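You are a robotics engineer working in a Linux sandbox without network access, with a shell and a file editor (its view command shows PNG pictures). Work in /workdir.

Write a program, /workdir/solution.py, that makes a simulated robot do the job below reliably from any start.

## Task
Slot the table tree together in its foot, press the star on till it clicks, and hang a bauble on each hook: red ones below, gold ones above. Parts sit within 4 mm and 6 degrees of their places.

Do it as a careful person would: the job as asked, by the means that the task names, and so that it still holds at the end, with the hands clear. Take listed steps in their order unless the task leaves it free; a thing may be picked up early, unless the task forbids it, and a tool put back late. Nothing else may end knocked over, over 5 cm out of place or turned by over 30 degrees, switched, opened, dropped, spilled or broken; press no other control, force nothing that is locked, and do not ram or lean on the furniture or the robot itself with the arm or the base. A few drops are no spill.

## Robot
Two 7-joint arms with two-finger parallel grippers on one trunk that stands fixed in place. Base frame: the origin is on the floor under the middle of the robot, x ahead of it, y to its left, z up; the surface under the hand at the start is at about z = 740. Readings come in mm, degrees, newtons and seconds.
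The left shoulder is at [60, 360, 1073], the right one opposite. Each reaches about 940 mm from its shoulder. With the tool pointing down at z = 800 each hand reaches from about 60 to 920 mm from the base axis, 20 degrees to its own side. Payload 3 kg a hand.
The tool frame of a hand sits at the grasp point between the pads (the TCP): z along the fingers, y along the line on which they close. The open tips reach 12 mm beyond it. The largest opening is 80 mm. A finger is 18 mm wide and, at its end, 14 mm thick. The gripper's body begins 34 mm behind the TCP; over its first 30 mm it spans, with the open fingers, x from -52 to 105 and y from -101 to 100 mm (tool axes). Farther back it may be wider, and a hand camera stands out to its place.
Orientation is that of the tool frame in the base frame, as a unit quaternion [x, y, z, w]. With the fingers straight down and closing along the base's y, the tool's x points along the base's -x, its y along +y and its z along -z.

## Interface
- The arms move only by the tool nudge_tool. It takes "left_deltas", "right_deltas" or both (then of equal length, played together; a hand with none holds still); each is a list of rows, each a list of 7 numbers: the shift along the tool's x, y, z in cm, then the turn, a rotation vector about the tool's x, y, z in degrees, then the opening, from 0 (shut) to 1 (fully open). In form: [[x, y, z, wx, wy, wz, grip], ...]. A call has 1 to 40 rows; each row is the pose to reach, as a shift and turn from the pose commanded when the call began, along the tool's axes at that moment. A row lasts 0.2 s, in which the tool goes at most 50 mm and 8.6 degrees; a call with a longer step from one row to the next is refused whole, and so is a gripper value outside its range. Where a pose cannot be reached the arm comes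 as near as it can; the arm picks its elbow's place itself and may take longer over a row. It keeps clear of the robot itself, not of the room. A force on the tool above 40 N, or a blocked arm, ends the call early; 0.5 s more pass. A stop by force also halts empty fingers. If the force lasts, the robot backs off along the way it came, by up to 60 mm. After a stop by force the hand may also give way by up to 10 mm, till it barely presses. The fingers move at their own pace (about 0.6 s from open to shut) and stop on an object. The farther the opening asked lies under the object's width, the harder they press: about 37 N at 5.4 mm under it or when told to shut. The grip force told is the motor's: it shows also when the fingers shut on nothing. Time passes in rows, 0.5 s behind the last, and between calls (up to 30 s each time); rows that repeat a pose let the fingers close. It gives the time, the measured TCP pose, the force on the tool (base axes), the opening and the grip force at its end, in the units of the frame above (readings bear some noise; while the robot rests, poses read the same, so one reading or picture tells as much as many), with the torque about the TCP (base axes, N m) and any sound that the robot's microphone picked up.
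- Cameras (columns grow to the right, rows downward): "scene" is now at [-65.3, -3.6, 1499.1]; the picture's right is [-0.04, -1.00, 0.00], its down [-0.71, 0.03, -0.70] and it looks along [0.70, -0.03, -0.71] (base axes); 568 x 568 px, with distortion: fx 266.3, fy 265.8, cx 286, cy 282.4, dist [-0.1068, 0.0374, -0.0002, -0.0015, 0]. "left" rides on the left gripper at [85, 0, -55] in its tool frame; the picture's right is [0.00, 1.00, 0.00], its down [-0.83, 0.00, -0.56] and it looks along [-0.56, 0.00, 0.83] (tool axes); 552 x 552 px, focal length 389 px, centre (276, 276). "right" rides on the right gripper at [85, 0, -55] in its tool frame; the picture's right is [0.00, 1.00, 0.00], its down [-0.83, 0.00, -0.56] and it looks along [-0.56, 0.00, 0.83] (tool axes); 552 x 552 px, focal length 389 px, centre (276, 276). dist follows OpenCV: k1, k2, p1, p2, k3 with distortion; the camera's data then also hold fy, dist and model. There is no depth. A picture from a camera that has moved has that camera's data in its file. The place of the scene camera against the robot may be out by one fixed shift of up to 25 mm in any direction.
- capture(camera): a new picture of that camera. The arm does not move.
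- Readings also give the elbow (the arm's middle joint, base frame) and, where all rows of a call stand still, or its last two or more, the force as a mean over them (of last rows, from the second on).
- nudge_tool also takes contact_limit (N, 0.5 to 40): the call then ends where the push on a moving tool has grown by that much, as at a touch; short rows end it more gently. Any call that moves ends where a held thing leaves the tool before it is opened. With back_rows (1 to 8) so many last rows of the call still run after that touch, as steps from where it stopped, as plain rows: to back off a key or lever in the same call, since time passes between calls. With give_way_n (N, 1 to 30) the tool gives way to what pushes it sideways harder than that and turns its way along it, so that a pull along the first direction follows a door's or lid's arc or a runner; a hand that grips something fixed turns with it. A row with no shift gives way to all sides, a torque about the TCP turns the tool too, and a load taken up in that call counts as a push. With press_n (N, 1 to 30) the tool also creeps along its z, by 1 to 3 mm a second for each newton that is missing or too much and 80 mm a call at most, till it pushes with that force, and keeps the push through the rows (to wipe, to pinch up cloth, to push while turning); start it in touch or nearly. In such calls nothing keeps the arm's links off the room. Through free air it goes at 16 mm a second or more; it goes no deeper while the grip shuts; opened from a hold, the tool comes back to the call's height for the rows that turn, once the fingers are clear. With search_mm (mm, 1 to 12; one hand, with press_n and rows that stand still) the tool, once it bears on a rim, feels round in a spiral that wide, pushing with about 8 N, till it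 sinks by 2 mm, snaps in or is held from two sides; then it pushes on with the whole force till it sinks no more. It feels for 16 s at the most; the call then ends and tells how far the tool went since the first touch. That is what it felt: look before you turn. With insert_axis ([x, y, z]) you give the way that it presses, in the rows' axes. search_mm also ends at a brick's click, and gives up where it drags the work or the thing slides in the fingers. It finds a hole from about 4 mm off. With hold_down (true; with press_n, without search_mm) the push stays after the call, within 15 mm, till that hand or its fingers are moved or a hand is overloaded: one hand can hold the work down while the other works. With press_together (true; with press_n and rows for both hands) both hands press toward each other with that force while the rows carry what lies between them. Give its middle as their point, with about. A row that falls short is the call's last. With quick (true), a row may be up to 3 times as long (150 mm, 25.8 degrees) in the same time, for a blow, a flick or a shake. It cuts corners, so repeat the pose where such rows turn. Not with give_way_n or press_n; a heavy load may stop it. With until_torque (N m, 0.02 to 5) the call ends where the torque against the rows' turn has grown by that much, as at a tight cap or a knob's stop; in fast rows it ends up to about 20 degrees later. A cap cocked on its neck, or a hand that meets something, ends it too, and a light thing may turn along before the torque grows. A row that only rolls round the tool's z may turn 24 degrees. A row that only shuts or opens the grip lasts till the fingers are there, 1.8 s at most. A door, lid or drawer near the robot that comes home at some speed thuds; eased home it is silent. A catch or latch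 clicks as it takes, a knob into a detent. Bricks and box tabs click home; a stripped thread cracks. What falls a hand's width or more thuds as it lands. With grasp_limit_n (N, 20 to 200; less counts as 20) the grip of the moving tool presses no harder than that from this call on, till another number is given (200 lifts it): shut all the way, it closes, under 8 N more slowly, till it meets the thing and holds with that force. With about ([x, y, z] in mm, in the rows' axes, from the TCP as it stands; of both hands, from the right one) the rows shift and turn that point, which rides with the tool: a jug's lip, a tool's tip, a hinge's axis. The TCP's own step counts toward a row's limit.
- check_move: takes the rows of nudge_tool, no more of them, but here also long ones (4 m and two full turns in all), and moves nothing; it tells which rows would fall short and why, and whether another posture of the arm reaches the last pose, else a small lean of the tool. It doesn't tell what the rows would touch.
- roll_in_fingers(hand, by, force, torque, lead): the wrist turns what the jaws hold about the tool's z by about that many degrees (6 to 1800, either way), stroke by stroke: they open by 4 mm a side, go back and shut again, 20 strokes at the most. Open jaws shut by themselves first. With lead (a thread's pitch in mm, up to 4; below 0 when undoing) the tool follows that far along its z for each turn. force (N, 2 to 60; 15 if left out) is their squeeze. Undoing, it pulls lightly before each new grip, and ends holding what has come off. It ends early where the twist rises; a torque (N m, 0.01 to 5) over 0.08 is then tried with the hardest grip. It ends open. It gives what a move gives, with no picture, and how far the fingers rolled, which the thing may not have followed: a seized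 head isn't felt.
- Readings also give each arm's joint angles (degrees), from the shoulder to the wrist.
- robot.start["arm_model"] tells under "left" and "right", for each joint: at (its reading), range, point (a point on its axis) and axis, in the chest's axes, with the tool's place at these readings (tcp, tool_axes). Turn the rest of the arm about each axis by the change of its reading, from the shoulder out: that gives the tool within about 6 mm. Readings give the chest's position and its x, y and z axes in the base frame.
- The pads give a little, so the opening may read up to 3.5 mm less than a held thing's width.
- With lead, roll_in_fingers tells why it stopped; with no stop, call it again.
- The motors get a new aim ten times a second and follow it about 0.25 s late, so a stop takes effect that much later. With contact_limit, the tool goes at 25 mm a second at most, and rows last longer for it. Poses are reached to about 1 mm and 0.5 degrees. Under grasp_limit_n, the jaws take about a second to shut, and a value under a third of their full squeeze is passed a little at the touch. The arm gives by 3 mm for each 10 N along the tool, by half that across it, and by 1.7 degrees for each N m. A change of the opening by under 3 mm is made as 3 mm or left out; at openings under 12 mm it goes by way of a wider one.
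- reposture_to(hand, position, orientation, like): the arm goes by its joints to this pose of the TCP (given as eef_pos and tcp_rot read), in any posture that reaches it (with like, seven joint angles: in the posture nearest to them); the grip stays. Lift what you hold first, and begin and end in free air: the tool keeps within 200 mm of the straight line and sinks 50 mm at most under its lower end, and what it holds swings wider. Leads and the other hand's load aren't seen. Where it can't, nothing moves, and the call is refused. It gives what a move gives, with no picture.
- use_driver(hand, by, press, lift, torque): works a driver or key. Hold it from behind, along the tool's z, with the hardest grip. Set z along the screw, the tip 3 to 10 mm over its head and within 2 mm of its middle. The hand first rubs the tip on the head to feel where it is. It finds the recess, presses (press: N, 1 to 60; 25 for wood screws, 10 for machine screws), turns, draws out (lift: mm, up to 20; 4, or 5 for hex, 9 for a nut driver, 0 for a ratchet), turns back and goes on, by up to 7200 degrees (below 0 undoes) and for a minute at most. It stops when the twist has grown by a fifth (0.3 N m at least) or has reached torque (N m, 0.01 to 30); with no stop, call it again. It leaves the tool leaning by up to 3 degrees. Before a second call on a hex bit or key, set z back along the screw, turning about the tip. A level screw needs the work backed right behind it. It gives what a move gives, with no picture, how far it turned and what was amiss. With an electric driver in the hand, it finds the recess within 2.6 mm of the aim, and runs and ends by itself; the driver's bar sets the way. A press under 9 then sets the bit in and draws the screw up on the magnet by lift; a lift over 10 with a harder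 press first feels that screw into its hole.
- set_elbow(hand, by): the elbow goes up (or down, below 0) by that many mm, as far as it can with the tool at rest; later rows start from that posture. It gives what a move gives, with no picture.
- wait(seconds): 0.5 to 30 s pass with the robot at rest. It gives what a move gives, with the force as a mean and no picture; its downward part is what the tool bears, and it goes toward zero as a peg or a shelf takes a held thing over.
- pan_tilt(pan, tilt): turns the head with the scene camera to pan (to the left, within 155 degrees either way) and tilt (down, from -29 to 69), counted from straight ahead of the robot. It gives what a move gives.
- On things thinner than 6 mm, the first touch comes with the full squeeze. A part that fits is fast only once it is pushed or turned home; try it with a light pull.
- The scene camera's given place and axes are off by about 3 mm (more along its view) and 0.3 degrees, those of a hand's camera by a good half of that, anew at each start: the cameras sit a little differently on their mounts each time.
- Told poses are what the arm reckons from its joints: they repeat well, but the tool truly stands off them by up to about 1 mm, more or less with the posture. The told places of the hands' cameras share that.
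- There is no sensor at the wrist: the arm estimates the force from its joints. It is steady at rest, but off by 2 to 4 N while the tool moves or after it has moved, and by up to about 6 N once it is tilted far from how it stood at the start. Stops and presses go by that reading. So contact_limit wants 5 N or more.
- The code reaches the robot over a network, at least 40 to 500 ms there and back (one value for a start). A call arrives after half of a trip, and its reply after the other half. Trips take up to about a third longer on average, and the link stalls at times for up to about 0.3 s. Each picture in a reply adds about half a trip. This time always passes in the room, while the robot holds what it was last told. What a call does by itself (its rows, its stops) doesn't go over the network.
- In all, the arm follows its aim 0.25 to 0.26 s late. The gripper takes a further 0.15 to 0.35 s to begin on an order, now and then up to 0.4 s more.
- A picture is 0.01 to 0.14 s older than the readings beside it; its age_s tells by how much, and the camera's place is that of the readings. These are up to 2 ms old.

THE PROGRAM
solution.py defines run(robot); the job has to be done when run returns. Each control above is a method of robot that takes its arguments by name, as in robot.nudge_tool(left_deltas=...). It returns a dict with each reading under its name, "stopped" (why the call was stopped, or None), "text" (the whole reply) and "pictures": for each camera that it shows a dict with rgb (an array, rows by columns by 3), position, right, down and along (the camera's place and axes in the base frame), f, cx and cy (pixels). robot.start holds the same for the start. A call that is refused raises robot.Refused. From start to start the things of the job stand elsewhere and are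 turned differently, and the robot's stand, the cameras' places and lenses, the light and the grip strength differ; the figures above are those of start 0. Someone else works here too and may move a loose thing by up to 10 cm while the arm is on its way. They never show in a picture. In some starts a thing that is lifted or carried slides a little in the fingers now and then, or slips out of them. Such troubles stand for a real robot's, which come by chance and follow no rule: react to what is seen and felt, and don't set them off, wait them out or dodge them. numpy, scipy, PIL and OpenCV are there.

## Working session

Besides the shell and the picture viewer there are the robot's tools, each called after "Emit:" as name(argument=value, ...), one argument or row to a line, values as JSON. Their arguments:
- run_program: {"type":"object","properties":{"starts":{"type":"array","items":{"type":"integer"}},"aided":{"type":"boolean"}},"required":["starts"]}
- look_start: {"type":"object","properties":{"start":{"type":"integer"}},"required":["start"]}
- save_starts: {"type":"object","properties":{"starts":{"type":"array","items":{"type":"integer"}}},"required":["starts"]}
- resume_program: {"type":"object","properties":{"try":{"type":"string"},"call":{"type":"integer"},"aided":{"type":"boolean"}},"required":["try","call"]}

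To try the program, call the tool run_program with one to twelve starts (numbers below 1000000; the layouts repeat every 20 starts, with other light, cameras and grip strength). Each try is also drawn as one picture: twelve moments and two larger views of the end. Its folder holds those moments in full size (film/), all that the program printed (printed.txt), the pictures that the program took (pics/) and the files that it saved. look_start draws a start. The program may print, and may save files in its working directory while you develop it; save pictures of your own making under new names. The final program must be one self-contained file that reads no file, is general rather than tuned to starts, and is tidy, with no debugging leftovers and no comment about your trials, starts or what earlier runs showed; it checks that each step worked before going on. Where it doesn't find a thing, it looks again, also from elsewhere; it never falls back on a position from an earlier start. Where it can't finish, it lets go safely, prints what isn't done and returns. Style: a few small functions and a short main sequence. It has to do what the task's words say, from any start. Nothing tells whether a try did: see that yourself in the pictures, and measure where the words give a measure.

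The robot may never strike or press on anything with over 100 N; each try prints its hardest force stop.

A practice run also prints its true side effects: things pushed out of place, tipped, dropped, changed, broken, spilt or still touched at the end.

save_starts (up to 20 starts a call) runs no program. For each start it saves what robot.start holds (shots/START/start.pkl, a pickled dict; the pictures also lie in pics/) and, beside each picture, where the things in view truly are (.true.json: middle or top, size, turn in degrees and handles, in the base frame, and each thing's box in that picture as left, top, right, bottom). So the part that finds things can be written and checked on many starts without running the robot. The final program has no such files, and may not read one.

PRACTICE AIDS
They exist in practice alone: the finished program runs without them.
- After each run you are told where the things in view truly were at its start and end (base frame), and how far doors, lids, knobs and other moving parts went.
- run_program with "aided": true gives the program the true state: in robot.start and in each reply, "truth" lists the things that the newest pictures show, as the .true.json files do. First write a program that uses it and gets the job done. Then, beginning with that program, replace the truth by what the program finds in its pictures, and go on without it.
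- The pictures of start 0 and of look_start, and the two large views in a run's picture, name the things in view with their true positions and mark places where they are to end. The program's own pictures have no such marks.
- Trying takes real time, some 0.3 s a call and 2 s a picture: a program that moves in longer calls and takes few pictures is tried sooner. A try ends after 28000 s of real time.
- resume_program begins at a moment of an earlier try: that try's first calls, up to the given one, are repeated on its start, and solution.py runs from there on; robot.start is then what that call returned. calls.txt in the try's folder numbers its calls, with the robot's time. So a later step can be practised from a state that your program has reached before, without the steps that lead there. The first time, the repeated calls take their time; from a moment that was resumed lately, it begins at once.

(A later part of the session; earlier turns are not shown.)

```bash
cd /workdir && cat src/d_find.py src/d_g_stand.py
```

```text
# ---------------------------------------------------------------- finding things

SWEEP = [np.array([x, y, TABLE_Z]) for x, y in ((720, 30), (820, 230), (520, -160), (600, 200), (660, -220))]


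def seek(arm, spot, near, name, height=None):
    """Looks for a thing where it is expected, then all over the table. Gives what was spotted and the view."""
    for target, distance, by in [(p, 350, height) for p in near] + [(p, 480, None) for p in SWEEP]:
        view = arm.look_at(target, distance, arm.facing(pose(target)), 55, by)
        found = spot(view)
        if found is not None:
            return found, view
    raise Trouble(f'the {name} is nowhere to be seen')


def sharpen_foot(view):
    foot, score = spot_foot(view)
    if score > 0.2:
        foot, share, _ = fit([view], FOOT_MODEL, foot, (8, 8, 0, 0, 0, 5), 8)
        if share > 0.6:
            return foot


def find_foot(arm, near):
    """The foot's pose from views all round it, which also tell how the hand camera sits on its mount."""
    foot, view = seek(arm, sharpen_foot, near, 'foot')
    views = [view] + [arm.look_at(place_of(foot), distance, arm.facing(foot) + turn, dip)
                      for distance, turn, dip in ((320, -40, 60), (380, 0, 38), (320, 40, 60))]
    foot, share, mount = fit(views, FOOT_MODEL, foot, (5, 5, 1, 0, 0, 3), 8, mount_spread=(2, 2, 2, 0.3, 0.3, 0.3))
    require(share > 0.8, 'the views of the foot do not agree')
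    arm.mount = mount
    return foot


def fit_halves(views, poses):
    """Refines the poses of halves that may cover each other. Gives them with the share of their edges found."""
    poses, shares = dict(poses), {}
    for half in list(poses) * len(poses):
        covers = [(other, T) for other, T in poses.items() if other is not half]
        poses[half], shares[half], _ = fit(views, model(half), poses[half], (5, 5, 3, 3, 1, 3), 8, covers, FOOT_Z + 18)
    return poses, min(shares.values())


def side_views(arm, base):
    return [arm.look_at(carry(base, 100 * Z), 340, arm.facing(base) + aside, 35) for aside in (30, -30)]


def find_in_rack(arm, seats, near, foot):
    """Poses of halves that stand together in these seats, away from the foot."""
    def spot(view):
        return next((T for T in spot_sheets(view, seats, RACK_Z, 105) if apart(T, foot)[0] > 70), None)

    holder, view = seek(arm, spot, [p + 60 * Z for p in near], 'tree half')
    views = [view] + side_views(arm, holder)
    guesses = [T for T in map(spot, views) if T is not None and apart(T, holder)[0] < 60]
    tried = [fit_halves(views, {half: T @ pose(turn=turn * Z) @ seat for half, seat in seats.items()})
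             for T in guesses for turn in (0, 180)]
    poses, share = max(tried, key=lambda fitted: fitted[1])
    require(share > 0.45, 'the tree halves do not show clearly')
    return poses


def spot_tree(view, tree):
    """Rough poses of the halves in the foot, after a move from these poses."""
    base = tree[FOUR]
    seats = {half: inverse(base) @ T for half, T in tree.items()}
    for T in spot_sheets(view, seats, FOOT_Z, 105):
        if apart(T, base)[0] < 130:
            moved = upright(place_of(T), yaw_of(base) + wrap(yaw_of(T) - yaw_of(base), 180 / len(tree)))
            return {half: moved @ seat for half, seat in seats.items()}


def find_tree(arm, tree):
    """Poses of the halves that stand in the foot, given their last known ones."""
    def home(poses):
        return all(abs(T[2, 3] - FOOT_Z) < 3.5 and tilt_of(T) < 4 for T in poses.values())

    poses, share = fit_halves(side_views(arm, tree[FOUR]), tree)
    if share < 0.55 or not home(poses):
        tree, view = seek(arm, lambda view: spot_tree(view, tree), [carry(tree[FOUR], 60 * Z)], 'tree')
        poses, share = fit_halves([view] + side_views(arm, tree[FOUR]), tree)
    require(share > 0.4, 'the tree does not show clearly')
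    require(home(poses), 'a half is not home')
    return poses


def two_views(arm, target, distance, height=None):
    return [arm.look_at(target, distance, arm.facing(pose(target)) + aside, 52, height) for aside in (-28, 28)]


def spot_anyhow(views, shapes, sheet, middle, places):
    """The best pose of a thing with its middle near one of these places, flat if in doubt, and its share of edges."""
    centred = [(shape, pose(-middle * Z) @ local) for shape, local in shapes]
    poses = guess_poses(views, sheet, pose(-middle * Z), places, middle / 6)
    for kept in (3, 2, 2, 1):
        tried = [fit(views, centred, T, (3, 3, 3, 6, 6, 6), 2 + middle / 20) for T in poses]
        best, shares, _ = zip(*sorted(tried, key=lambda fitted: -fitted[1])[:kept])
        poses = [T @ pose(turn=turn) for T in best for turn in (0 * Z, 180 * Z, *12 * np.eye(3), *-12 * np.eye(3))]
    flat = best[0] @ pose(turn=wrap(bearing(best[0][2]) - 90, 180) * Z)
    flat, share, _ = fit(views, centred, flat, (3, 3, 3, 6, 6, 0), 2 + middle / 20)
    return (flat if share > 0.8 * shares[0] and abs(flat[2, 1]) > 0.9 else best[0]) @ pose(-middle * Z), shares[0]


def find_anyhow(arm, name, shapes, sheet, middle, near, hide):
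    """The pose of a thing that may have fallen anyhow. Hide marks in a view what else has its colour."""
    def spot(view):
        hide(view)
        patches = [view.project(p) for p, area in blobs(view, sheet.colour, BOARD_Z) if area > 300]
        rays = [[view.at_height(pixel, z) for z in (TABLE_Z + 5, BOARD_Z + 5, BOARD_Z + middle)] for pixel in patches]
        if not rays:
            return None
        places = max(rays, key=lambda places: spot_anyhow([view], shapes, sheet, middle, places)[1])
        views = two_views(arm, np.mean(places, axis=0), 120 + 2.7 * middle)
        for other in views:
            hide(other)
        T, share = spot_anyhow([view] + views, shapes, sheet, middle, places)
        return T if share > 0.42 else None

    return seek(arm, spot, near, name)[0]


def find_half(arm, half, others, near):
    def hide(view):
        for other, T in fit_halves([view], others)[0].items():
            view.blind |= cv2.dilate(view.silhouette(other, T), np.ones((9, 9)))

    return find_anyhow(arm, 'tree half', model(half), half, 100, near, hide)


def find_star(arm, seats):
    """The star's pose: in one of these seats, or wherever else it has got to."""
    for seat in seats:
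        star, share, _ = fit(two_views(arm, carry(seat, 30 * Z), 200), STAR_MODEL, seat, (4, 4, 1, 1, 1, 6), 5)
        if share > (0.55 if tilt_of(seat) < 45 else 0.3):
            return star
    near = [place_of(seats[0])]
    return find_anyhow(arm, 'star', STAR_MODEL, STAR_SHADOW, 30, near, lambda view: spot_baubles([view], []))


def spot_baubles(views, hanging):
    """The baubles that lie about in these views, each as its colour and its pose, apart from the hanging ones."""
    for view, (colour, T) in itertools.product(views, hanging):
        view.hide_thing(bauble_model(colour), T)
    balls = []
    for colour in NOTCH:
        tried = [fit(views, model(BALLS[colour]), pose(centre), (4, 4, 8, 0, 0, 0), 8)
                 for view in views for centre in spot_balls(view, colour)]
        for ball, share, _ in sorted(tried, key=lambda fitted: -fitted[1]):
            if share > 0.45 and abs(ball[2, 3] - BALL_Z) < 20 and all(apart(ball, T)[0] > 15 for _, T in balls):
                balls.append((colour, ball))
    for view, (colour, ball) in itertools.product(views, balls):
        if colour == 'gold':
            view.hide(carry(ball, 1.1 * BALLS[colour].edges(place_of(view.pose) - place_of(ball))[0]))
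    rings = [(colour, guess_poses(views, *bauble_model(colour)[1], [place_of(ball)], 0)[0]) for colour, ball in balls]
    return [(colour, fit(views, bauble_model(colour)[1:], T, (0.3, 0.3, 0.3, 4, 4, 6), 2.5)[0]) for colour, T in rings]


def place_board(baubles):
    """The pose of the board that has the most of these baubles in its seats."""
    def misfit(T):
        return sum(np.linalg.norm(carry(T, SEATS[colour] + SEAT_HEIGHT * Z) - place_of(ball), axis=1).min().clip(0, 20)
                   for colour, ball in baubles)

    return min((upright((*ball[:2, 3], BOARD_Z), yaw) for _, ball in baubles for yaw in range(360)), key=misfit)


def find_board(arm, near):
    """The board's pose and the baubles on it."""
    def spot(view):
        centres = spot_balls(view, 'red') + spot_balls(view, 'gold')
        return np.median(centres, axis=0) if len(centres) > 3 else None

    middle, _ = seek(arm, spot, near, 'bauble board')
    baubles = spot_baubles(two_views(arm, middle, 320), [])
    require(len(baubles) > 3, 'the baubles do not show clearly')
    return place_board(baubles), baubles


# ---------------------------------------------------------------- standing up what has fallen

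DISC = np.array([radius * heading(angle) for radius in (10, 25, 40) for angle in range(0, 360, 20)])
FINGERTIP_SIDES = [(0, 9), (180, 9), (90, 14), (-90, 14)]


def edge_grasps(relief, thing, height, width):
    """Grasps across a lying sheet, on its edges at this height, with the fingertips just clear of what it lies on."""
    grasps = []
    for side, lean in itertools.product((90, -90), range(-135, 136, 5)):
        T = thing @ tool(height * Z, side, lean) @ pose(-5 * Z)
        low = min(map(relief.below, fingers(T, width + 16)))
        if low > -9:
            grasps.append(inverse(thing) @ shifted(T, max(0.5 - low, 0) * Z))
    return sorted(grasps, key=lambda grasp: (thing @ grasp)[2, 2])


def push_aside(job, relief, bulk):
    """Pushes a thing that is hemmed in a little way into the open, with the shut fingertips."""
    def crowding(way):
        around = middle * (1, 1, 0) + 30 * heading(way) + (points[:, 2].min() + 6) * Z + DISC
        return np.mean(relief.over(around) < 0) - 0.15 * heading(way) @ unit(inland - middle)

    arm, middle, points = job.right, bulk[0].mean(axis=0), np.vstack(bulk)
    inland = (place_of(job.board) + place_of(job.foot)) / 2
    ways = sorted(range(0, 360, 15), key=crowding)
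    for way, aside, (turn, reach) in itertools.product(ways, (0, 7, -7), FINGERTIP_SIDES):
        behind, line = np.max((middle - points) @ heading(way)), middle + aside * heading(way + 90)
        start, there, end = (tool(line + (ahead - reach) * heading(way), way + turn, 0)
                             for ahead in (-behind - 4, 0, 14))
        rise = 1.5 - min(relief.room(start, 0), relief.room(there, 0))
        start, end = shifted(start, rise * Z), shifted(end, rise * Z)
        if rise < 16 and arm.fits(relief, start, 0) and arm.can_reach(start, end):
            arm.opening = 0
            arm.travel(shifted(start, 50 * Z), then=[start, end])
            if not arm.push(start, step=5, stay=1, contact_limit=8):
                arm.push(end, step=2, contact_limit=8)
            return arm.move(shifted(arm.pose, 50 * Z), step=15)
    raise Trouble('the hand has no room to pick it up')


def stand_up(job, relief, thing, shapes, width, plans):
    """Sets a fallen thing down anew, and tells about where. A plan is a grasp with the poses that it may go to."""
    arm, opening = job.right, width + 16
    for grasp, goals in plans:
        if not arm.fits(relief, thing @ grasp, opening):
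            continue
        goals = sorted((T for T in goals if arm.fits(relief, T @ grasp, opening)),
                       key=lambda T: abs(arm.roll(T @ grasp)) - arm.slack(T @ grasp) / 10)
        for goal in goals[:6] if goals and arm.can_reach(thing @ grasp) else []:
            if arm.can_reach(goal @ grasp):
                arm.take(thing, shapes, inverse(thing) @ shifted(thing @ grasp, -1.5 * Z), opening, width)
                arm.lift()
                arm.set_down(goal)
                return goal
    push_aside(job, relief, bulk_of(shapes, thing))
    return thing
```

```bash
cd /workdir && cat src/e_tree.py src/f_star.py
```

```text
# ---------------------------------------------------------------- slotting the halves together

def crown_grasp(lean, back=0):
    """Grasp on the faces of a half's crown, beside its middle, where the other half leaves room for the fingers."""
    return tool((17 + lean / 13, 0, 181 - lean / 5), 180, lean) @ pose(-back * Z)


CROWN_GRASPS = [crown_grasp(lean) for lean in (30, 45, 15)]
PINCH_SPOTS = [(19, 175), (30, 135), (48, 130), (42, 80), (62, 71), (13, 14)]
MEETINGS = [pose((480, 60, 1100), turn) @ pose(-110 * Z)
            for turn in Rotation.from_quat(np.random.default_rng(0).normal(size=(400, 4))).as_rotvec(degrees=True)]
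DRAG_GRASPS = [(tool((0, -6.5, 52), 90, 50), 80, 44), (crown_grasp(45, 6), 32, 5), (crown_grasp(30, 4), 32, 5)]
RACK_OUTLINE = np.array([(x, y, 0) for x in np.linspace(-105, 105, 11) for y in np.linspace(-85, 85, 9)]
                        + [(-16, -170, 0)])


def crown_slack(arm, half_pose):
    return max(arm.slack(half_pose @ grasp) for grasp in CROWN_GRASPS)


def rack_goal(arm, half, rack, home, foot):
    """The pose nearest to its home, clear of the foot, at which the rack has this half well within reach."""
    def room(T):
        return np.linalg.norm(carry(inverse(foot) @ T, RACK_OUTLINE)[:, :2], axis=1).min() - FOOT_HALF * np.sqrt(2)

    back = arm.facing(home) + 180
    moves = itertools.product(range(0, 200, 8), range(-20, 21, 10), range(-60, 61, 10))
    for far, turn, way in sorted(moves, key=lambda move: max(move[0], 1.7 * abs(move[1])) + 0.1 * move[0]):
        goal = shifted(home, far * heading(back + way)) @ pose(turn=turn * Z)
        if (crown_slack(arm, goal @ IN_RACK[half]) > 24
                and min(map(room, between(rack, [goal], 10, 5))) > min(12, room(rack) - 1)):
            return goal
    raise Trouble('there is no room to slide the rack within reach')


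def slide_rack(arm, handle, goal):
    """Slides the rack to a goal by the two-hook half, which stands in it at the pose handle."""
    for grasp, opening, width in DRAG_GRASPS:
        start, end = handle @ grasp, goal @ IN_RACK[TWO] @ grasp
        if arm.can_reach(start @ pose(-45 * Z), start, end):
            arm.take(handle, model(TWO), grasp, opening, width, then=[end], entry=-45 * start[:3, 2])
            try:
                return arm.move(shifted(end, (start[2, 3] - end[2, 3]) * Z), step=8, turn=2.5)
            finally:
                arm.let_go(opening)
    raise Trouble('the rack is out of reach')


def bring_within_reach(job, half):
    """Slides the rack, if need be, so that the half can be taken and the rack is left near its home."""
    for _ in range(3):
        poses = find_in_rack(job.left, IN_RACK if half is FOUR else {TWO: pose()}, job.near['rack'], job.foot)
        now = poses[TWO] @ inverse(IN_RACK[TWO])
        now = upright(place_of(now), yaw_of(now))
        job.rack, job.near['rack'] = now, [place_of(poses[TWO])]
        home = now if job.rack_home is None else job.rack_home
        far, angle = apart(home, now)
        if crown_slack(job.left, poses[half]) > 12 and (half is FOUR or (far < 44 and angle < 26)):
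            return poses[half]
        job.rack_home, goal = home, rack_goal(job.left, half, now, home, job.foot)
        slide_rack(job.left, poses[TWO], goal)
        job.near['rack'] = [place_of(goal)]
    raise Trouble('the rack does not follow the hand')


def pinches(half):
    """Grasps on the faces of a half, all round it."""
    grasps = [pose(turn=side * Z) @ tool((x, 0, z), 180, lean) @ pose(turn=flip * Z) for (x, z), lean, side, flip
              in itertools.product(PINCH_SPOTS, range(0, 181, 30), (0, 180), (0, 180))]
    return [grasp for grasp in grasps if gap(carry(grasp, HAND), half.points) > 11
            and cv2.pointPolygonTest(np.float32(half.loops[0][:, ::2]), (grasp[0, 3], grasp[2, 3]), True) > 1.5]


def hands_clear(a, b):
    return gap(whole_hand(a), whole_hand(b)) > 22


def relays(half):
    """Grasps that leave the crown free for the other hand."""
    return [grasp for grasp in pinches(half) if hands_clear(grasp, CROWN_GRASPS[0])]


def half_grasps(job, half, found, crowns):
    """Ways to take a half, each an arm, the half's pose, a grasp and its width: the left hand on the crown first."""
    sides = [found, found @ pose(turn=180 * Z)] if half is FOUR else [found]
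    for T, grasp in itertools.product(sorted(sides, key=lambda T: -T[:3, 0] @ heading(225)), crowns):
        yield job.left, T, grasp, 5
    others, seconds = [(grasp, 5) for grasp in pinches(half)], relays(half)
    others += [(grasp, 44) for grasp in edge_grasps(job.relief(), found, 48, 44)]
    for grasp, width in sorted(others, key=lambda other: (found @ other[0])[2, 2]):
        for arm, after in ((job.left, seconds), (job.right, crowns)):
            if any(hands_clear(grasp, second) for second in after):
                yield arm, found, grasp, width


def take_half(job, half, crowns):
    """Lifts a half out of the rack, or from wherever it has fallen."""
    if half in job.lifted:
        found = find_half(job.left, half, job.standing(), [(place_of(job.rack) + place_of(job.foot)) / 2])
    else:
        found = bring_within_reach(job, half)
    relief = job.relief()
    points = carry(found, half.points)
    rise, outline = max(25, 10 - relief.below(points)), Relief([points])
    for arm, T, grasp, width in half_grasps(job, half, found, crowns):
        start, opening = T @ grasp, min(width + 27, 60)
        peek = arm.peek(start)
        face_shows = abs((inverse(T) @ peek @ CAMERA)[1, 3]) > 25
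        if not (face_shows and arm.fits(relief, start, opening) and outline.room(peek, opening) > 0):
            continue
        if arm is job.right:
            job.left.park()
        if arm.can_reach(start, shifted(start, rise * Z)):
            arm.take(T, model(half), grasp, opening, width, entry=-35 * start[:3, 2])
            job.lifted.append(half)
            arm.move(shifted(start, rise * Z), step=6)
            return arm.move(arm.within_reach(shifted(start, max(rise, 160) * Z + 45 * heading(225))), step=25)
    raise Trouble('the hands do not get at the half')


def hand_over(giver, taker, grasps):
    """Passes the held half to the other hand, which takes it in one of these grasps."""
    def strain(arm, T):
        return apart(tool((0, 0, 0), arm.middle_yaw, 45), T)[1] ** 2

    own, back = inverse(giver.held), pose(-130 * Z)
    plans = itertools.product(MEETINGS, [grasp for grasp in grasps if hands_clear(own, grasp)])
    plans = sorted(plans, key=lambda plan: strain(giver, plan[0] @ own) + strain(taker, plan[0] @ plan[1]))
    giver.park()
    for T, grasp in plans[:40]:
        if giver.can_reach(T @ own, T @ own @ back) and taker.can_reach(T @ grasp @ back, T @ grasp):
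            giver.travel(T @ own, step=25, turn=6)
            taker.opening = 32
            taker.move(*taker.route(T @ grasp @ back))
            taker.shut_on(T, giver.load, grasp, 5)
            taker.source = giver.source
            giver.let_go(giver.width + 24, away=-130 * giver.pose[:3, 2])
            return giver.park()
    raise Trouble('the hands do not meet')


def inspect_half(job, half):
    """Holds the half up short of the foot, where the other hand's camera sees how it lies in the fingers."""
    left, right, held = job.left, job.right, job.left.held
    left.travel(tool(place_of(job.foot) + 130 * heading(150) + 400 * Z, -30, 15), step=25, turn=6)
    view = right.look_at(carry(left.pose @ held, 100 * Z), 340, 60, 5)
    right.park()
    guesses = [shifted(left.pose, -z * Z) @ pose(turn=turn * Y) @ held for z in (0, 12, 24) for turn in (0, -12, 12)]
    seen, share, _ = max((fit([view], model(half), T, (4, 3, 4, 0.5, 4, 0.5), 10) for T in guesses),
                         key=lambda fitted: fitted[1])
    require(share > 0.45, 'the half does not show in the hand')
    pinch, slip = place_of(inverse(held)), inverse(left.pose @ held) @ seen
    slide = (carry(slip, pinch) - pinch) * (1, 0, 1)
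    left.held = held @ pose(pinch + slide * (np.abs(slide) > 3.5), turn_of(slip) * Y) @ pose(-pinch)


def fetch_half(job, half):
    """Gets a half into the left hand by its crown, by way of the right hand if it is held otherwise."""
    def by_crown():
        return any(np.all(np.less(apart(inverse(left.held), grasp), (9, 14))) for grasp in crowns)

    left, right = job.left, job.right
    crowns = [grasp for grasp in CROWN_GRASPS if left.slack(job.foot @ IN_FOOT[half] @ grasp) > 8]
    require(crowns, 'the foot is out of reach')
    if left.held is None and right.held is None:
        take_half(job, half, crowns)
    for _ in range(3):
        if right.held is not None:
            hand_over(right, left, crowns)
        if by_crown():
            inspect_half(job, half)
            if by_crown():
                return
        hand_over(left, right, relays(half))
    raise Trouble('the half does not sit well in the hand')


def lower_half(arm, held, seat, rims):
    """Lowers the held half to its seat and lets it go. At the height of each rim it feels for the way in."""
    def sinks(goal, rim):
        require(not arm.push(shifted(goal, (rim + 7) * Z) @ inverse(held), step=5, stay=1, contact_limit=15),
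                'the half jams')
        there = shifted(arm.pose, place_of(goal) - place_of(arm.pose @ held) + rim * Z)
        touched = arm.push(shifted(there, 5 * Z), shifted(there, -19 * Z), step=1.5, contact_limit=7)
        height = (inverse(seat) @ arm.pose @ held)[2, 3]
        require(arm.held is not None and (touched or height > -3), 'the half has not met the foot')
        return height < rim - 9

    for rim in rims:
        misses = [0 * X, Y, -Y, 2 * X, -2 * X, 2 * Y, -2 * Y, 4 * X, -4 * X]
        require(any(sinks(seat @ pose(miss), rim) for miss in misses), 'the half does not find its slot')
    arm.let_go(32)


def sight_foot(job):
    """Looks past the held half whether the foot, or the four-hook half in it, still stands where it did."""
    view = job.left.look()
    if not job.tree:
        foot, share, _ = fit([view], FOOT_MODEL, job.foot, (3, 3, 0, 0, 0, 2), 4)
        if share < 0.6 or apart(foot, job.foot)[0] > 2.5 or apart(foot, job.foot)[1] > 2:
            job.set_foot(find_foot(job.left, [place_of(job.foot)]))
        return
    tree, share = fit_halves([view], job.tree)
    if share < 0.55 or apart(tree[FOUR], job.tree[FOUR])[0] > 2.5:
        job.tree = find_tree(job.left, job.tree)
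    four = job.tree[FOUR]
    job.foot = upright((*carry(four, 100 * Z)[:2], four[2, 3]), yaw_of(four))


def slot_half(job, half):
    """Slides a half down into the foot: the four-hook half by itself, and the two-hook half over that."""
    arm, rims = job.left, [FOOT_DEPTH] if half is FOUR else [TREE_TOP, TREE_TOP / 2, FOOT_DEPTH]
    fetch_half(job, half)
    held = arm.held
    sight_foot(job)
    seat = job.foot @ IN_FOOT[half]
    arm.travel(shifted(seat, (rims[0] + 30) * Z) @ inverse(held), then=[seat @ inverse(held)], step=25, turn=6)
    lower_half(arm, held, seat, rims)
    job.tree = find_tree(arm, {**job.tree, half: seat})
    arm.untwist()
    arm.park()


# ---------------------------------------------------------------- pressing the star on

STAR_GRASP = tool(36 * Z, 0, 20)
STAR_MIDDLE, STAR_WIDTH = 34 * Z, 45.6


def star_plans(job, relief, star):
    """Ways to stand a lying star on the open table, or else to lay it there with its tip toward the robot."""
    spots = [upright(place_of(job.foot) + far * heading(way) + (TABLE_Z + 1 - FOOT_Z) * Z, 180)
             for way in (135, 148) for far in (145, 165)]
    spots = [T for T in spots if relief.below(carry(T, 1.5 * DISC)) > 0]
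    standing = [T @ pose(turn=yaw * Z) for T in spots for yaw in range(0, 360, 30)]
    lying = [T @ pose(6 * Z, 90 * Z) @ pose(turn=93 * X) @ pose(-STAR_MIDDLE, face * Z)
             for T in spots for face in (0, 180)]
    for grasp in sorted(edge_grasps(relief, star, 43, STAR_WIDTH), key=lambda grasp: grasp[2, 0] > 0):
        yield grasp, standing
    for points in (0, 2, -2, 1, -1):
        turn = pose(STAR_MIDDLE, 72 * points * Y) @ pose(-STAR_MIDDLE)
        for grasp in edge_grasps(relief, star @ turn, 43, STAR_WIDTH):
            yield turn @ grasp, lying


def take_star(job, top):
    """Lifts the star by its faces. If it has fallen over, it is first stood up."""
    arm, seat = job.right, job.board @ pose(STAR_SEAT)
    seats = [seat, shifted(top, 3 * Z)]
    for _ in range(6):
        star = find_star(arm, seats)
        if apart(star, seat)[0] > 10:
            job.loose = spot_baubles(two_views(arm, place_of(job.board), 320), [])
        star = star @ pose(turn=180 * round(wrap(45 - yaw_of(star)) / 180) * Z)
        relief = job.relief(star @ pose(STAR_MIDDLE))
        for T in (star, star @ pose(turn=180 * Z)):
            if arm.fits(relief, T @ STAR_GRASP, 32):
                arm.take(T, STAR_MODEL, STAR_GRASP, 32, 8)
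                return arm.lift()
        seats = [stand_up(job, relief, star, STAR_MODEL, STAR_WIDTH, star_plans(job, relief, star))]
    raise Trouble('the star does not stay standing')


def sight_peg(view, tree, star):
    """Where the tree's top lies from the star's socket in this view: true across the view, rough along it."""
    across = np.cross(Z, place_of(star) - place_of(view.pose))
    half = max(tree, key=lambda half: abs(across @ tree[half][:3, 0]))
    covers = [(other, T) for other, T in tree.items() if other is not half] + [(STAR, star)]
    seen, share, _ = fit([view], model(half), tree[half], (3, 3, 3, 0, 0, 0), 6, covers, FOOT_Z + 130)
    socket, socket_share, _ = fit([view], model(SOCKET), star, (3, 3, 3, 0, 0, 0), 5)
    require(min(share, socket_share) > 0.4, 'the star is not over the peg')
    return carry(seen, TREE_TOP * Z) - place_of(socket)


def line_up_star(job, top):
    """Sights the held star over the peg with both cameras. Gives the way from its socket to the tree's top."""
    right, left, held = job.right, job.left, job.right.held
    for hover in (30, 20, 20, 20):
        right.move(shifted(top, (hover + 4) * Z) @ inverse(held), shifted(top, hover * Z) @ inverse(held), stay=1)
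        own = right.look(at_load=True)
        side = left.look_at(place_of(top) + 20 * Z, 270, yaw_of(top) - 65, 15) if hover == 30 else left.look()
        star, share, _ = fit([side], STAR_MODEL, right.pose @ held, (4, 3, 4, 0, 5, 0), 8)
        require(share > 0.3, 'the star is not in the hand')
        tilt = turn_of(inverse(right.pose @ held) @ star)[1]
        rays = [place_of(top) - place_of(view.pose) for view in (own, side)]
        a, b = (unit(np.cross(Z, ray)) for ray in rays)
        c = unit(np.cross(rays[1], b))
        own_way, side_way = sight_peg(own, job.tree, right.pose @ held), sight_peg(side, job.tree, star)
        way = np.linalg.solve([a, b, c], [a @ own_way, b @ side_way, c @ side_way])
        print('way', way, tilt)
        if hover == 20 and np.hypot(*way[:2]) < 1.2 and abs(tilt) < 2:
            return way
        star = right.pose @ held @ pose(turn=tilt * (abs(tilt) > 1.5) * Y)
        held = right.held = inverse(right.pose) @ shifted(star, place_of(top) - way - place_of(star))
    raise Trouble('the star does not line up with the peg')


def press_star(job):
    """Sets the star on the peg and presses it till it clicks."""
    arm = job.right
    arm.put_back()
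    job.tree = find_tree(arm, job.tree)
    top = upright(carry(job.tree[TWO], TREE_TOP * Z), arm.facing(job.foot) - 40)
    take_star(job, top)
    arm.travel(shifted(top, 34 * Z) @ inverse(arm.held), then=[top @ inverse(arm.held)])
    arm.heard, held = '', arm.held
    for _ in range(4):
        way = line_up_star(job, top)
        seat = shifted(arm.pose, way)
        arm.push(shifted(seat, 16 * Z), shifted(seat, -2 * Z), step=1.5, contact_limit=6)
        require(arm.held is not None, 'the star has left the hand')
        print('star depth', arm.pose[2, 3] - seat[2, 3])
        if arm.pose[2, 3] - seat[2, 3] < 7:
            break
    else:
        raise Trouble('the star does not find the peg')
    down = (-arm.pose[2, :3]).tolist()
    for force in (15, 23, 30, 35):
        if 'snap' not in arm.heard:
            arm.push(arm.pose, stay=8, press_n=force, insert_axis=down)
    arm.push(arm.pose, stay=8, press_n=2, insert_axis=down)
    require('snap' in arm.heard, 'the star does not click')
    job.star = inverse(job.tree[TWO]) @ top
    arm.let_go(32)
    job.left.park()
```

```bash
cd /workdir && cat src/g_baubles.py src/h_main.py; cat dev/main.py dev/log.py dev/sab.py dev/plan*.py dev/fake.py dev/lg2.sh dev/res.sh
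```

```text
# ---------------------------------------------------------------- hanging the baubles

RING_GRASP = tool(BALL_DROP * Z, 0, 40) @ pose(-6 * Z)
SIDES = {'far': (FOUR, 180), 'left': (TWO, 0), 'near': (FOUR, 0)}
HOOKS = list(itertools.product(SIDES, NOTCH))


def side_pose(tree, side):
    """The frame of the half that bears this side's hooks, with x toward them."""
    half, turn = SIDES[side]
    return tree[half] @ pose(turn=turn * Z)


def on_hook(side, colour, out=0, up=0):
    """The pose of a bauble that hangs in its notch, or so far out from there and above."""
    return side @ pose(NOTCH[colour] + (out, 0, up + 0.4 - RING_HOLE - BALL_DROP), 180 * Z)


def loose_baubles(job, colour):
    """The baubles on the board or near it, and if none of them has this colour, those where one turns up."""
    def spot(view):
        return next((place_of(T) for kind, T in spot_baubles([view], job.hanging()) if kind == colour), None)

    baubles = spot_baubles(two_views(job.right, place_of(job.board), 320), job.hanging())
    if colour not in dict(baubles):
        place, _ = seek(job.right, spot, [], colour + ' bauble')
        baubles.append((colour, pose(place)))
    return baubles


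def turn_tree(job, angle):
    """Turns the tree in its foot by the star, as far toward this angle as the wrist allows."""
    arm, star = job.right, job.tree[TWO] @ job.star
    star = upright(place_of(star), yaw_of(star))
    for stroke, lean in itertools.product((angle, angle / 2, angle / 4), (0, 15, 30)):
        grasps = [tool(38 * Z, flip, lean) for flip in (0, 180)]
        grasp = min(grasps, key=lambda grasp: abs(wrap(arm.roll(star @ grasp) + stroke / 2)))
        arc = [star @ pose(turn=a * Z) @ grasp for a in np.linspace(0, stroke, 2 + int(abs(stroke) / 5))]
        if arm.can_reach(*arc):
            arm.take(star, STAR_MODEL, grasp, 32, 8, then=arc)
            start = arm.pose
            try:
                return arm.move(*arc[1:])
            finally:
                done = bearing(arm.pose[:3, 1]) - bearing(start[:3, 1])
                job.tree = {half: turned(T, done, place_of(star)) for half, T in job.tree.items()}
                arm.let_go(32)
    raise Trouble('the star is out of reach')


def bring_round(job, side):
    """Turns the tree till the hand gets at this side's hooks, clear of the wall and of the loose baubles."""
    def room(T):
        hands = [on_hook(T, colour, out) @ RING_GRASP for colour in NOTCH for out in (0, 20, 40)]
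        return min(min(relief.room(H, 32), job.right.wall_gap(H), job.right.slack(H) - 10) for H in hands)

    ahead, relief = job.right.facing(job.tree[FOUR]) + 180, Relief(job.low_things())
    for _ in range(4):
        now = side_pose(job.tree, side)
        if abs(wrap(yaw_of(now) - ahead)) < 45 and room(now) > 3:
            return
        liked = job.foot_yaw if side == 'near' else ahead
        ways = [ahead + turn for turn in range(-40, 41, 5)]
        way = min(ways, key=lambda way: (-min(room(upright(place_of(now), way)), 12), abs(wrap(way - liked))))
        turn_tree(job, wrap(way - yaw_of(now) - 60) + 60)
        job.tree = find_tree(job.right, job.tree)
    raise Trouble('the tree does not come round')


def ring_toward_hand(job, bauble):
    """The bauble's pose with the side of its ring toward the hand that the hand gets at, if there is one."""
    T = bauble @ pose(turn=180 * round(wrap(30 - yaw_of(bauble)) / 180) * Z)
    sides = [T, T @ pose(turn=180 * Z)] if tilt_of(T) > 15 else [T]
    return next((T for T in sides if job.right.fits(job.relief(bauble), T @ RING_GRASP, 34)), None)


def stand_bauble(job, colour, bauble):
    """Takes a bauble by its ball and sets it in a free seat, as nearly upright as the hand can."""
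    def grip(place, yaw, lean):
        return tool(place, yaw, lean) @ pose(-6 * Z)

    def tilt(yaw, lean, end):
        return tilt_of(grip(place_of(bauble), 0, end) @ inverse(grip(place_of(bauble), yaw, lean)) @ bauble)

    def spares_ring(yaw, lean, _):
        x, y, z = carry(inverse(grip(place_of(bauble), yaw, lean)), bulk_of(bauble_model(colour), bauble)[1]).T
        return not np.any((np.abs(x) < 13) & (np.abs(y) > 11) & (z < 14))

    def plan(yaw, lean, end):
        grasp = inverse(bauble) @ grip(place_of(bauble), yaw, lean)
        return grasp, (grip(seat, way, end) @ inverse(grasp) for seat in seats for way in range(0, 360, 30))

    relief, leans = job.relief(bauble), range(-40, 21, 10)
    seats = carry(job.board, np.vstack(list(SEATS.values())) + (SEAT_HEIGHT + 2) * Z)
    seats = [seat for seat in seats if relief.below(seat + DISC / 2) > 0]
    moves = sorted((move for move in itertools.product(range(0, 360, 15), leans, leans) if spares_ring(*move)),
                   key=lambda move: tilt(*move) + 0.2 * np.linalg.norm(move[1:]))
    stand_up(job, relief, bauble, bauble_model(colour), 2 * BALL_RADIUS, itertools.starmap(plan, moves))


def take_bauble(job, side, colour):
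    """Brings this side of the tree round, and lifts the bauble of this colour that the hand gets at best."""
    def bother(bauble):
        free, standing = ring_toward_hand(job, bauble) is not None, tilt_of(bauble) < 15
        return not free, standing != free, place_of(bauble) @ heading(30)

    arm = job.right
    for _ in range(6):
        job.loose = loose_baubles(job, colour)
        bring_round(job, side)
        chosen = min((T for kind, T in job.loose if kind == colour), key=bother)
        height = LOW_Z if apart(chosen, job.board)[0] < 100 else None
        seen = [T for kind, T in spot_baubles(two_views(arm, carry(chosen, 8 * Z), 180, height), job.hanging())
                if kind == colour and apart(T, chosen)[0] < 25]
        require(seen, 'the bauble is no longer where it was seen')
        bauble = ring_toward_hand(job, seen[0])
        if bauble is not None:
            arm.take(bauble, bauble_model(colour), RING_GRASP, 34, 20, height)
            job.loose = [(kind, T) for kind, T in job.loose if T is not chosen]
            return arm.lift()
        stand_bauble(job, colour, seen[0])
    raise Trouble('the bauble does not stay standing')


def sight_hook(job, side, colour):
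    """Looks how the held bauble lies in the fingers, and whether the tree still stands where it did."""
    arm, view = job.right, job.right.look(at_load=True)
    require(arm.held is not None, 'the bauble has left the hand')
    seen, share, _ = fit([view], bauble_model(colour), arm.pose @ arm.held, (1, 1, 3, 3, 3, 0), 5)
    require(share > 0.25, 'the bauble does not show in the hand')
    print('inhand', show(inverse(arm.pose @ arm.held) @ seen))
    arm.held = inverse(arm.pose) @ seen
    view.hide_thing(arm.load, seen)
    along, across = (FOUR, TWO) if SIDES[side][0] is FOUR else (TWO, FOUR)
    half, share, _ = fit([view], model(across), job.tree[across], (2, 2, 2, 0, 0, 0), 5,
                         [(along, job.tree[along])], FOOT_Z + 18)
    print('across', show(inverse(job.tree[across]) @ half), share)
    return share > 0.3 and apart(half, job.tree[across])[0] < 3.5


def thread_bauble(job, side, colour):
    """Passes the held bauble's ring over the tip of its hook, lowers it into the notch and lets it go."""
    def grip(out, up):
        return on_hook(side_pose(job.tree, side), colour, out, up) @ inverse(arm.held)

    arm = job.right
    out, _, up = NOTCH['gold'] + (55, 0, 15) - NOTCH[colour]
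    arm.travel(grip(out, up), LOW_Z, then=[grip(18, 6.5), grip(0, 6.5), grip(0, 0), grip(70, 30)])
    require(sight_hook(job, side, colour), 'the tree has moved')
    arm.move(grip(18, 6.5), step=10)
    try:
        arm.move(grip(0, 6.5), step=4, stay=1)
        arm.move(grip(0, 0.5), step=2, stay=1)
    finally:
        arm.let_go(32, away=70 * side_pose(job.tree, side)[:3, 0] + 30 * Z)


def hangs(view, tree, side, colour):
    """Whether this view shows a ball of this colour under its hook on this side."""
    place = on_hook(side_pose(tree, side), colour)
    seen, share, _ = fit([view], model(BALLS[colour]), place, (2, 3, 2, 0, 0, 0), 5, tree.items())
    print('hung', side, colour, show(inverse(place) @ seen), share)
    return share > 0.22 and apart(seen, place)[0] < 8


def hang_bauble(job, side, colour):
    """Hangs a bauble of this colour on its hook on this side of the tree, unless one hangs there."""
    arm = job.right
    arm.put_back()
    job.tree = find_tree(arm, job.tree)
    if not hangs(arm.look(), job.tree, side, colour):
        take_bauble(job, side, colour)
        thread_bauble(job, side, colour)
        require(hangs(arm.look(), job.tree, side, colour), 'the bauble does not hang on its hook')
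    job.hung.append((side, colour))


def check_baubles(job):
    """Looks whether all baubles still hang, and hangs any again that has come off."""
    job.right.park()
    yaw = yaw_of(side_pose(job.tree, 'left')) + 180
    views = [job.left.look_at(carry(job.tree[FOUR], 80 * Z), 320, yaw + aside, 30) for aside in (-15, 15)]
    job.left.park()
    job.hung = [hook for hook in HOOKS if any(hangs(view, job.tree, *hook) for view in views)]
    for hook in HOOKS:
        if hook not in job.hung:
            hang_bauble(job, *hook)


# ---------------------------------------------------------------- the job

TRIES = 4


class Job:
    """The two arms and what is known of the things on the table."""

    def __init__(self, robot):
        self.robot, self.left, self.right = robot, Arm(robot, 'left', self.relief), Arm(robot, 'right', self.relief)
        self.foot = self.foot_yaw = self.rack = self.rack_home = self.board = self.star = None
        self.near, self.tree, self.lifted, self.loose, self.hung = {}, {}, [], [], []

    def standing(self):
        """Poses of the halves in the foot, or before that of the one that waits in the rack."""
        return self.tree or ({} if self.rack is None else {TWO: self.rack @ IN_RACK[TWO]})

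    def hanging(self):
        return [(colour, on_hook(side_pose(self.tree, side), colour)) for side, colour in self.hung]

    def low_things(self, but=None):
        """Sets of points round the foot, the rack, the board and the loose baubles but the one at this pose."""
        blocks = [(self.tree.get(FOUR, self.foot), FOOT_BLOCK), (self.rack, RACK_BLOCK),
                  (self.board, BOARD_BLOCK), (self.board, BOARD_PEG)]
        things = [carry(upright(place_of(T), yaw_of(T)), block) for T, block in blocks if T is not None]
        return things + [points for colour, T in self.loose if but is None or apart(T, but)[0] > 20
                         for points in bulk_of(bauble_model(colour), T)]

    def relief(self, but=None):
        things = self.low_things(but)
        for half, T in self.standing().items():
            things += list(carry(T, half.points[:, None] + CORNERS * (1, 4, 0)))
        for colour, T in self.hanging():
            things += bulk_of(bauble_model(colour), T)
        return Relief(things if self.star is None else things + bulk_of(STAR_MODEL, self.tree[TWO] @ self.star))

    def set_foot(self, foot):
        """Takes the slot for the four-hook half that lies most nearly along the wall, with x toward the robot."""
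        self.foot_yaw = 225 + wrap(yaw_of(foot) - 225, 90)
        self.foot = upright(place_of(foot), self.foot_yaw)


def survey(job):
    """Sees roughly where things are, and calibrates both hand cameras on the foot."""
    clear_hands(job)
    scene = View(job.robot.capture(camera='scene')['pictures']['scene'])
    foot, _ = spot_foot(scene)
    greens = sorted(blobs(scene, 'green', RACK_Z + 105), key=lambda blob: -blob[1])
    reds = [p for p, area in blobs(scene, 'red', BALL_Z) if area < 1500 and p @ WALL < WALL_LIMIT[1][0]]
    job.near = {'foot': [] if foot is None else [place_of(foot)], 'rack': [p - 105 * Z for p, _ in greens[:1]],
                'board': [np.median(reds, axis=0)] if reds else []}
    job.near['foot'] = [place_of(find_foot(job.right, job.near['foot']))]
    job.board, job.loose = find_board(job.right, job.near['board'])
    job.right.park()
    job.set_foot(find_foot(job.left, job.near['foot']))


def draw_back(job):
    """Takes both hands out of the work after a step has gone wrong."""
    reply = job.robot.wait(seconds=1)
    busy = [arm for arm in (job.left, job.right) if not arm.parked()]
    for arm in sorted(busy, key=lambda arm: arm.held is not None):
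        arm.read(reply)
        if arm.held is None:
            arm.jaws(max(arm.opening, 34))
            arm.push(arm.pose @ pose(-30 * Z), step=15)
        arm.park()
    for arm in busy:
        arm.untwist()
        arm.park()


def succeeds(job, step, *details):
    """Carries out a step, afresh each time that it goes wrong. Tells whether it worked."""
    for attempt in range(TRIES):
        try:
            if attempt:
                draw_back(job)
            step(job, *details)
            return True
        except (Trouble, job.robot.Refused) as trouble:
            print(f'{step.__name__}: {trouble}')
    return False


def clear_hands(job):
    for arm in (job.left, job.right):
        arm.put_back()
        arm.park()


def run(robot):
    job = Job(robot)
    steps = [('find the foot', survey), ('stand the four-hook half in the foot', slot_half, FOUR),
             ('slot the two-hook half in', slot_half, TWO), ('press the star on', press_star)]
    steps += [(f'hang a {colour} bauble on the {side} side', hang_bauble, side, colour) for side, colour in HOOKS]
    steps += [('make sure that all baubles hang', check_baubles)]
    while steps and succeeds(job, *steps[0][1:]):
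        steps.pop(0)
    succeeds(job, clear_hands)
    print('Not done: ' + ', '.join(step[0] for step in steps) + '.' if steps else 'The tree is done.')
_run, _succeeds = run, succeeds
import builtins, time, pickle
_log = open('log.txt', 'w')
NAMES = {FOUR: 'four', TWO: 'two'}
def print(*a):
    builtins.print(*a, file=_log, flush=True)
    t = ' '.join(map(str, a))
    if t.split(':')[0] in ('survey', 'slot_half', 'press_star', 'hang_bauble', 'clear_hands', 'check_baubles', 'Not done', 'DROP') or t.startswith('The tree'): builtins.print(t[:110])
def save(job):
    d = {k: v for k, v in job.__dict__.items() if k not in ('robot', 'left', 'right')}
    for k in ('tree', 'racked'):
        if k in d: d[k] = {NAMES[h]: T for h, T in d[k].items()}
    d['lifted'] = [NAMES[h] for h in d['lifted']]
    d['mounts'] = (job.left.mount, job.right.mount)
    pickle.dump(d, open(f'state{job.robot.n}.pkl', 'wb'))
def restore(job, path):
    d = pickle.load(open(path, 'rb'))
    job.left.mount, job.right.mount = d.pop('mounts')
    for k in ('tree', 'racked'):
        if d.get(k) is not None: d[k] = {FOUR if h in ('four', True) else TWO: T for h, T in d[k].items()}
    d['lifted'] = [FOUR if h == 'four' else TWO for h in d.get('lifted', [])]
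    job.__dict__.update({k: v for k, v in d.items() if v is not None})
    for arm in (job.left, job.right): arm.opening = 80 if arm.width > 60 else 34
def succeeds(job, step, *d):
    print(f'== {step.__name__} {[NAMES.get(x, x) for x in d]} call {job.robot.n} t {job.robot.t}')
    save(job); job.robot.step = step.__name__
    return _succeeds(job, step, *d)
def run(robot):
    robot = Spy(robot); robot.verbose = True
    _run(robot)
np.set_printoptions(precision=1, suppress=True, linewidth=200)
def show(T):
    return f'{place_of(T)} yaw {yaw_of(T):.1f} tilt {turn_of(inverse(upright((0,0,0),yaw_of(T)))@T)[:2]}'
class Spy:
    def __init__(s, robot):
        s.r, s.start, s.Refused, s.n, s.truth, s.verbose = robot, robot.start, robot.Refused, 0, {}, True
        s.note(robot.start)
    def note(s, r):
        s.t = r.get('time_s', getattr(s, '__dict__').get('t', 0))
        for t in r.get('truth') or []: s.truth[t['name']] = t
    def __getattr__(s, name):
        f = getattr(s.r, name)
        def call(**kw):
            r = f(**kw); s.n += 1; s.note(r)
            if name == 'nudge_tool':
                d = 'left' if 'left_deltas' in kw else 'right'
                w = r[d + '_gripper_width']; o = s.__dict__.setdefault('grip', {})
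                if kw[d + '_deltas'][-1][6] == 0 and d not in o: o[d] = (r['time_s'], r[d + '_eef_pos']); print(f'  #{s.n} GRIP {d} w={w} t={r["time_s"]} p={r[d + "_eef_pos"]}')
                if kw[d + '_deltas'][-1][6] > 0: o.pop(d, 0)
            if name == 'nudge_tool':
                d = 'left' if 'left_deltas' in kw else 'right'
                o = {k: v for k, v in kw.items() if 'deltas' not in k}
                extra = [l for l in r['text'].split('\n') if not l.startswith(('left', 'right', 'time_s', 'chest', 'head', 'stops so far'))]
                if s.verbose or o or r['stopped'] or 'heard' in r['text']:
                    print(f"  #{s.n} t={r['time_s']} {d[0]} {len(kw[d+'_deltas'])} {o or ''} p={r[d+'_eef_pos']} F={r[d+'_force']} w={r[d+'_gripper_width']} q={[round(q) for q in r[d+'_joint angles']]} {' | '.join(extra)[:330]}")
            elif name == 'check_move' and 'every row is in reach' not in r['text']:
                print(f'  #{s.n} check', r['text'][:200].replace('\n', ' '))
            elif name == 'reposture_to': print(f'  #{s.n} reposture', kw['hand'], r['time_s'], r[kw['hand'] + '_joint angles'], r['stopped'])
            elif name == 'set_elbow': print(f'  #{s.n} elbow', kw['hand'], r['time_s'], [round(q) for q in r[kw['hand'] + '_joint angles']], r['stopped'])
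            elif name == 'capture' and s.verbose: print(f'  #{s.n} capture', kw)
            return r
        return call
_init = View.__init__
def _keep(self, picture, mount=None):
    _init(self, picture, mount); self.rgb = np.asarray(picture['rgb'])
View.__init__ = _keep
def overlay(views, shapes, T, covers, floor, name):
    out = []
    for v in views:
        pts, nrm, edge = trace(v, shapes, T, 0.5, covers, floor)
        allp = np.concatenate([v.project(carry(T @ l, list(sh.edges(carry(inverse(T @ l), place_of(v.pose))))[0])).reshape(-1, 2) for sh, l in shapes] + [v.project(place_of(T))[None]])
        lo, hi = np.maximum(allp.min(0) - 25, 0).astype(int), np.minimum(allp.max(0) + 25, 551).astype(int)
        if min(hi - lo) < 5: continue
        k = min(6, 480 / max(hi - lo)); im = v.rgb.copy(); im[v.blind > 0] //= 2
        im = cv2.resize(np.ascontiguousarray(im[lo[1]:hi[1], lo[0]:hi[0], ::-1]), None, fx=k, fy=k, interpolation=cv2.INTER_CUBIC)
        px = v.project(carry(T, pts))
        for p, m in zip(px, np.sum(px * nrm, 1) - edge):
            cv2.circle(im, tuple(int(c) for c in ((p - lo + 0.5) * k - 0.5).round()), 1, (255, 255, 0) if abs(m) < 1.2 else (255, 0, 255), -1)
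        pad = np.zeros((484, im.shape[1] + 4, 3), np.uint8); pad[:im.shape[0], :im.shape[1]] = im[:484]; out.append(pad)
    if out: cv2.imwrite(name + '.jpg', np.hstack(out), [1, 88])
_fit, _count, _quiet, _shares = fit, [0], [0], []
def fit(views, shapes, guess, spread, reach, covers=(), floor=TABLE_Z, **kw):
    T, share, mount = _fit(views, shapes, guess, spread, reach, covers, floor, **kw)
    if _quiet[0]: return T, share, mount
    _count[0] += 1
    import sys
    print(f'  fit{_count[0]} {sys._getframe(1).f_code.co_name} {shapes[0][0].colour} n={len(views)} share={share:.2f} {show(T)}' + (f' mount {place_of(mount)} {turn_of(mount).round(2).tolist()}' if kw else ''))
    if share < 0.6: overlay(views, shapes, T, covers, floor, f'fit{_count[0]}')
    return T, share, mount
def lit(T): return f'pose({place_of(T).round(2).tolist()}, {turn_of(T).round(3).tolist()})'
def _hush(f, tell):
    def g(*a, **k):
        _quiet[0] += 1
        try: r = f(*a, **k)
        finally: _quiet[0] -= 1
        print('  ' + f.__name__, tell(r)); return r
    return g
fit_halves = _hush(fit_halves, lambda r: f'{r[1]:.2f} ' + ' '.join(('four ' if h is FOUR else 'two ') + show(T) for h, T in r[0].items()))
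spot_baubles = _hush(spot_baubles, lambda r: ' '.join(f'{c[0]}{place_of(T).round()}y{yaw_of(T):.0f}t{tilt_of(T):.0f}' for c, T in r))
spot_anyhow = _hush(spot_anyhow, lambda r: f'{r[1]:.2f} {show(r[0])}')
import os, sys
_rng = np.random.default_rng(int.from_bytes(os.urandom(4), 'little'))
SAB = dict(SAB_PLAN(_rng))   # (taker, n) -> (push number, fraction)
_push, _take, _st = Arm.push, Arm.take, {'n': {}, 'k': 0, 'plan': None}
def take(self, thing, shapes, grasp, opening, width, *a, **k):
    _take(self, thing, shapes, grasp, opening, width, *a, **k)
    who = sys._getframe(1).f_code.co_name
    if who == 'take_half': who = NAMES[shapes[0][0]]
    _st['n'][who] = _st['n'].get(who, 0) + 1
    _st['k'], _st['plan'] = 0, SAB.get((who, _st['n'][who]))
def push(self, *ways, **kw):
    if self.held is not None and self.opening == 0 and _st['plan'] and apart(self.pose, ways[-1])[0] > 10:
        _st['k'] += 1
        if _st['k'] == _st['plan'][0]:
            poses = between(self.pose, ways, kw.get('step', 40), kw.get('turn', 8))[:36]; frac = _st['plan'][1]; _st['plan'] = None
            n = int(len(poses) * frac); poses = (poses + [poses[-1]] * 4)[:n + 4]
            rows = self.rows(poses)
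            for row in rows[self.side + '_deltas'][n:]: row[6] = (self.width + 9) / 80
            T = poses[min(n + 2, len(poses) - 1)] @ self.held
            self.read(self.robot.nudge_tool(**rows))
            print(f'DROP: {self.robot.step} call {self.robot.n} from {place_of(T)}')
            self.held = None; self.opening = self.width
            _push(self, shifted(self.pose, 30 * Z), stay=2); self.jaws(0)
            return 'the held thing left the tool'
    return _push(self, *ways, **kw)
Arm.push, Arm.take = push, take
def SAB_PLAN(r):
    yield ('take_star', 1), (r.choice([1, 1, 2]), r.uniform(0.1, 1))
    for n in r.choice(6, 2, replace=False): yield ('take_bauble', n + 1), (r.choice([1, 1, 2]), r.uniform(0.1, 1))
def SAB_PLAN(r):
    yield (r.choice(['four', 'two']), 1), (r.choice([1, 2, 2, 2]), r.uniform(0, 0.8))
def press_star(job): raise SystemExit
def _run(robot, _r=_run):
    try: _r(robot)
    except SystemExit: builtins.print('halves done')
def SAB_PLAN(r):
    for n in r.choice(6, 2, replace=False): yield ('take_bauble', n + 1), (r.choice([1, 1, 2, 2, 3]), r.uniform(0.1, 1))
exec(open('/workdir/dev/v1.py').read())
import builtins, os; P=builtins.print
_m=open('/workdir/dev/main.py').read()
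exec(_m[_m.index('NAMES ='):_m.index('def print')]+_m[_m.index('def restore'):_m.index('def succeeds')])
class Fake:
    start=pickle.load(open('/workdir/shots/0/start.pkl','rb'))
def job_of(run, n):
    job=Job(Fake()); restore(job, f'/workdir/runs/{run}/state{n}.pkl'); return job
def views_at(run, calls, job):
    caps = [int(l.split()[0][1:]) for l in open(f'/workdir/runs/{run}/log.txt') if ' capture' in l]
    pics = sorted(f for f in glob.glob(f'/workdir/runs/{run}/pics/*.png') if not os.path.basename(f).startswith('000'))
    out = []
    for c in calls:
        f = pics[caps.index(c)]; arm = job.right if 'right' in f else job.left
        v = View(load(f), arm.mount)
        T = v.told @ inverse(CAMERA)
        for points in fingers(T, 80): v.hide((points[:, None] + 2 * CORNERS).reshape(-1, 3))
        out.append(v)
    return out
def last_job(run):
    return job_of(run, max(int(f.split('state')[-1][:-4]) for f in glob.glob(f'/workdir/runs/{run}/state*.pkl')))
#!/bin/bash
# compact log with grips
sed -n "/${2:-==}/,\$p" /workdir/runs/$1/log.txt | grep -v "capture\|spot_baub\|sight_peg\|fit_halves\|fit[0-9]* hangs\|fit[0-9]* sight_hook\|inhand\|across" | awk '/ check /{c++; next} c{print "  (" c " checks failed)"; c=0} !/^  #[0-9]+ t=/ || /stopped|heard/' | sed 's/ q=\[[^]]*\]//; s/the commanded pose.*//' | cut -c1-${3:-170}
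#!/bin/bash
# res.sh RUN N 'steps python list' [extra files]
cat > /tmp/res.py <<EOT
def _run(robot):
    job = Job(robot); restore(job, '/workdir/runs/$1/state$2.pkl')
    for step in $3:
        if not succeeds(job, *step): builtins.print('FAILED', step[0].__name__); break
    succeeds(job, clear_hands)
EOT
cd /workdir; python build.py dev/log.py dev/main.py /tmp/res.py "${@:4}"
```

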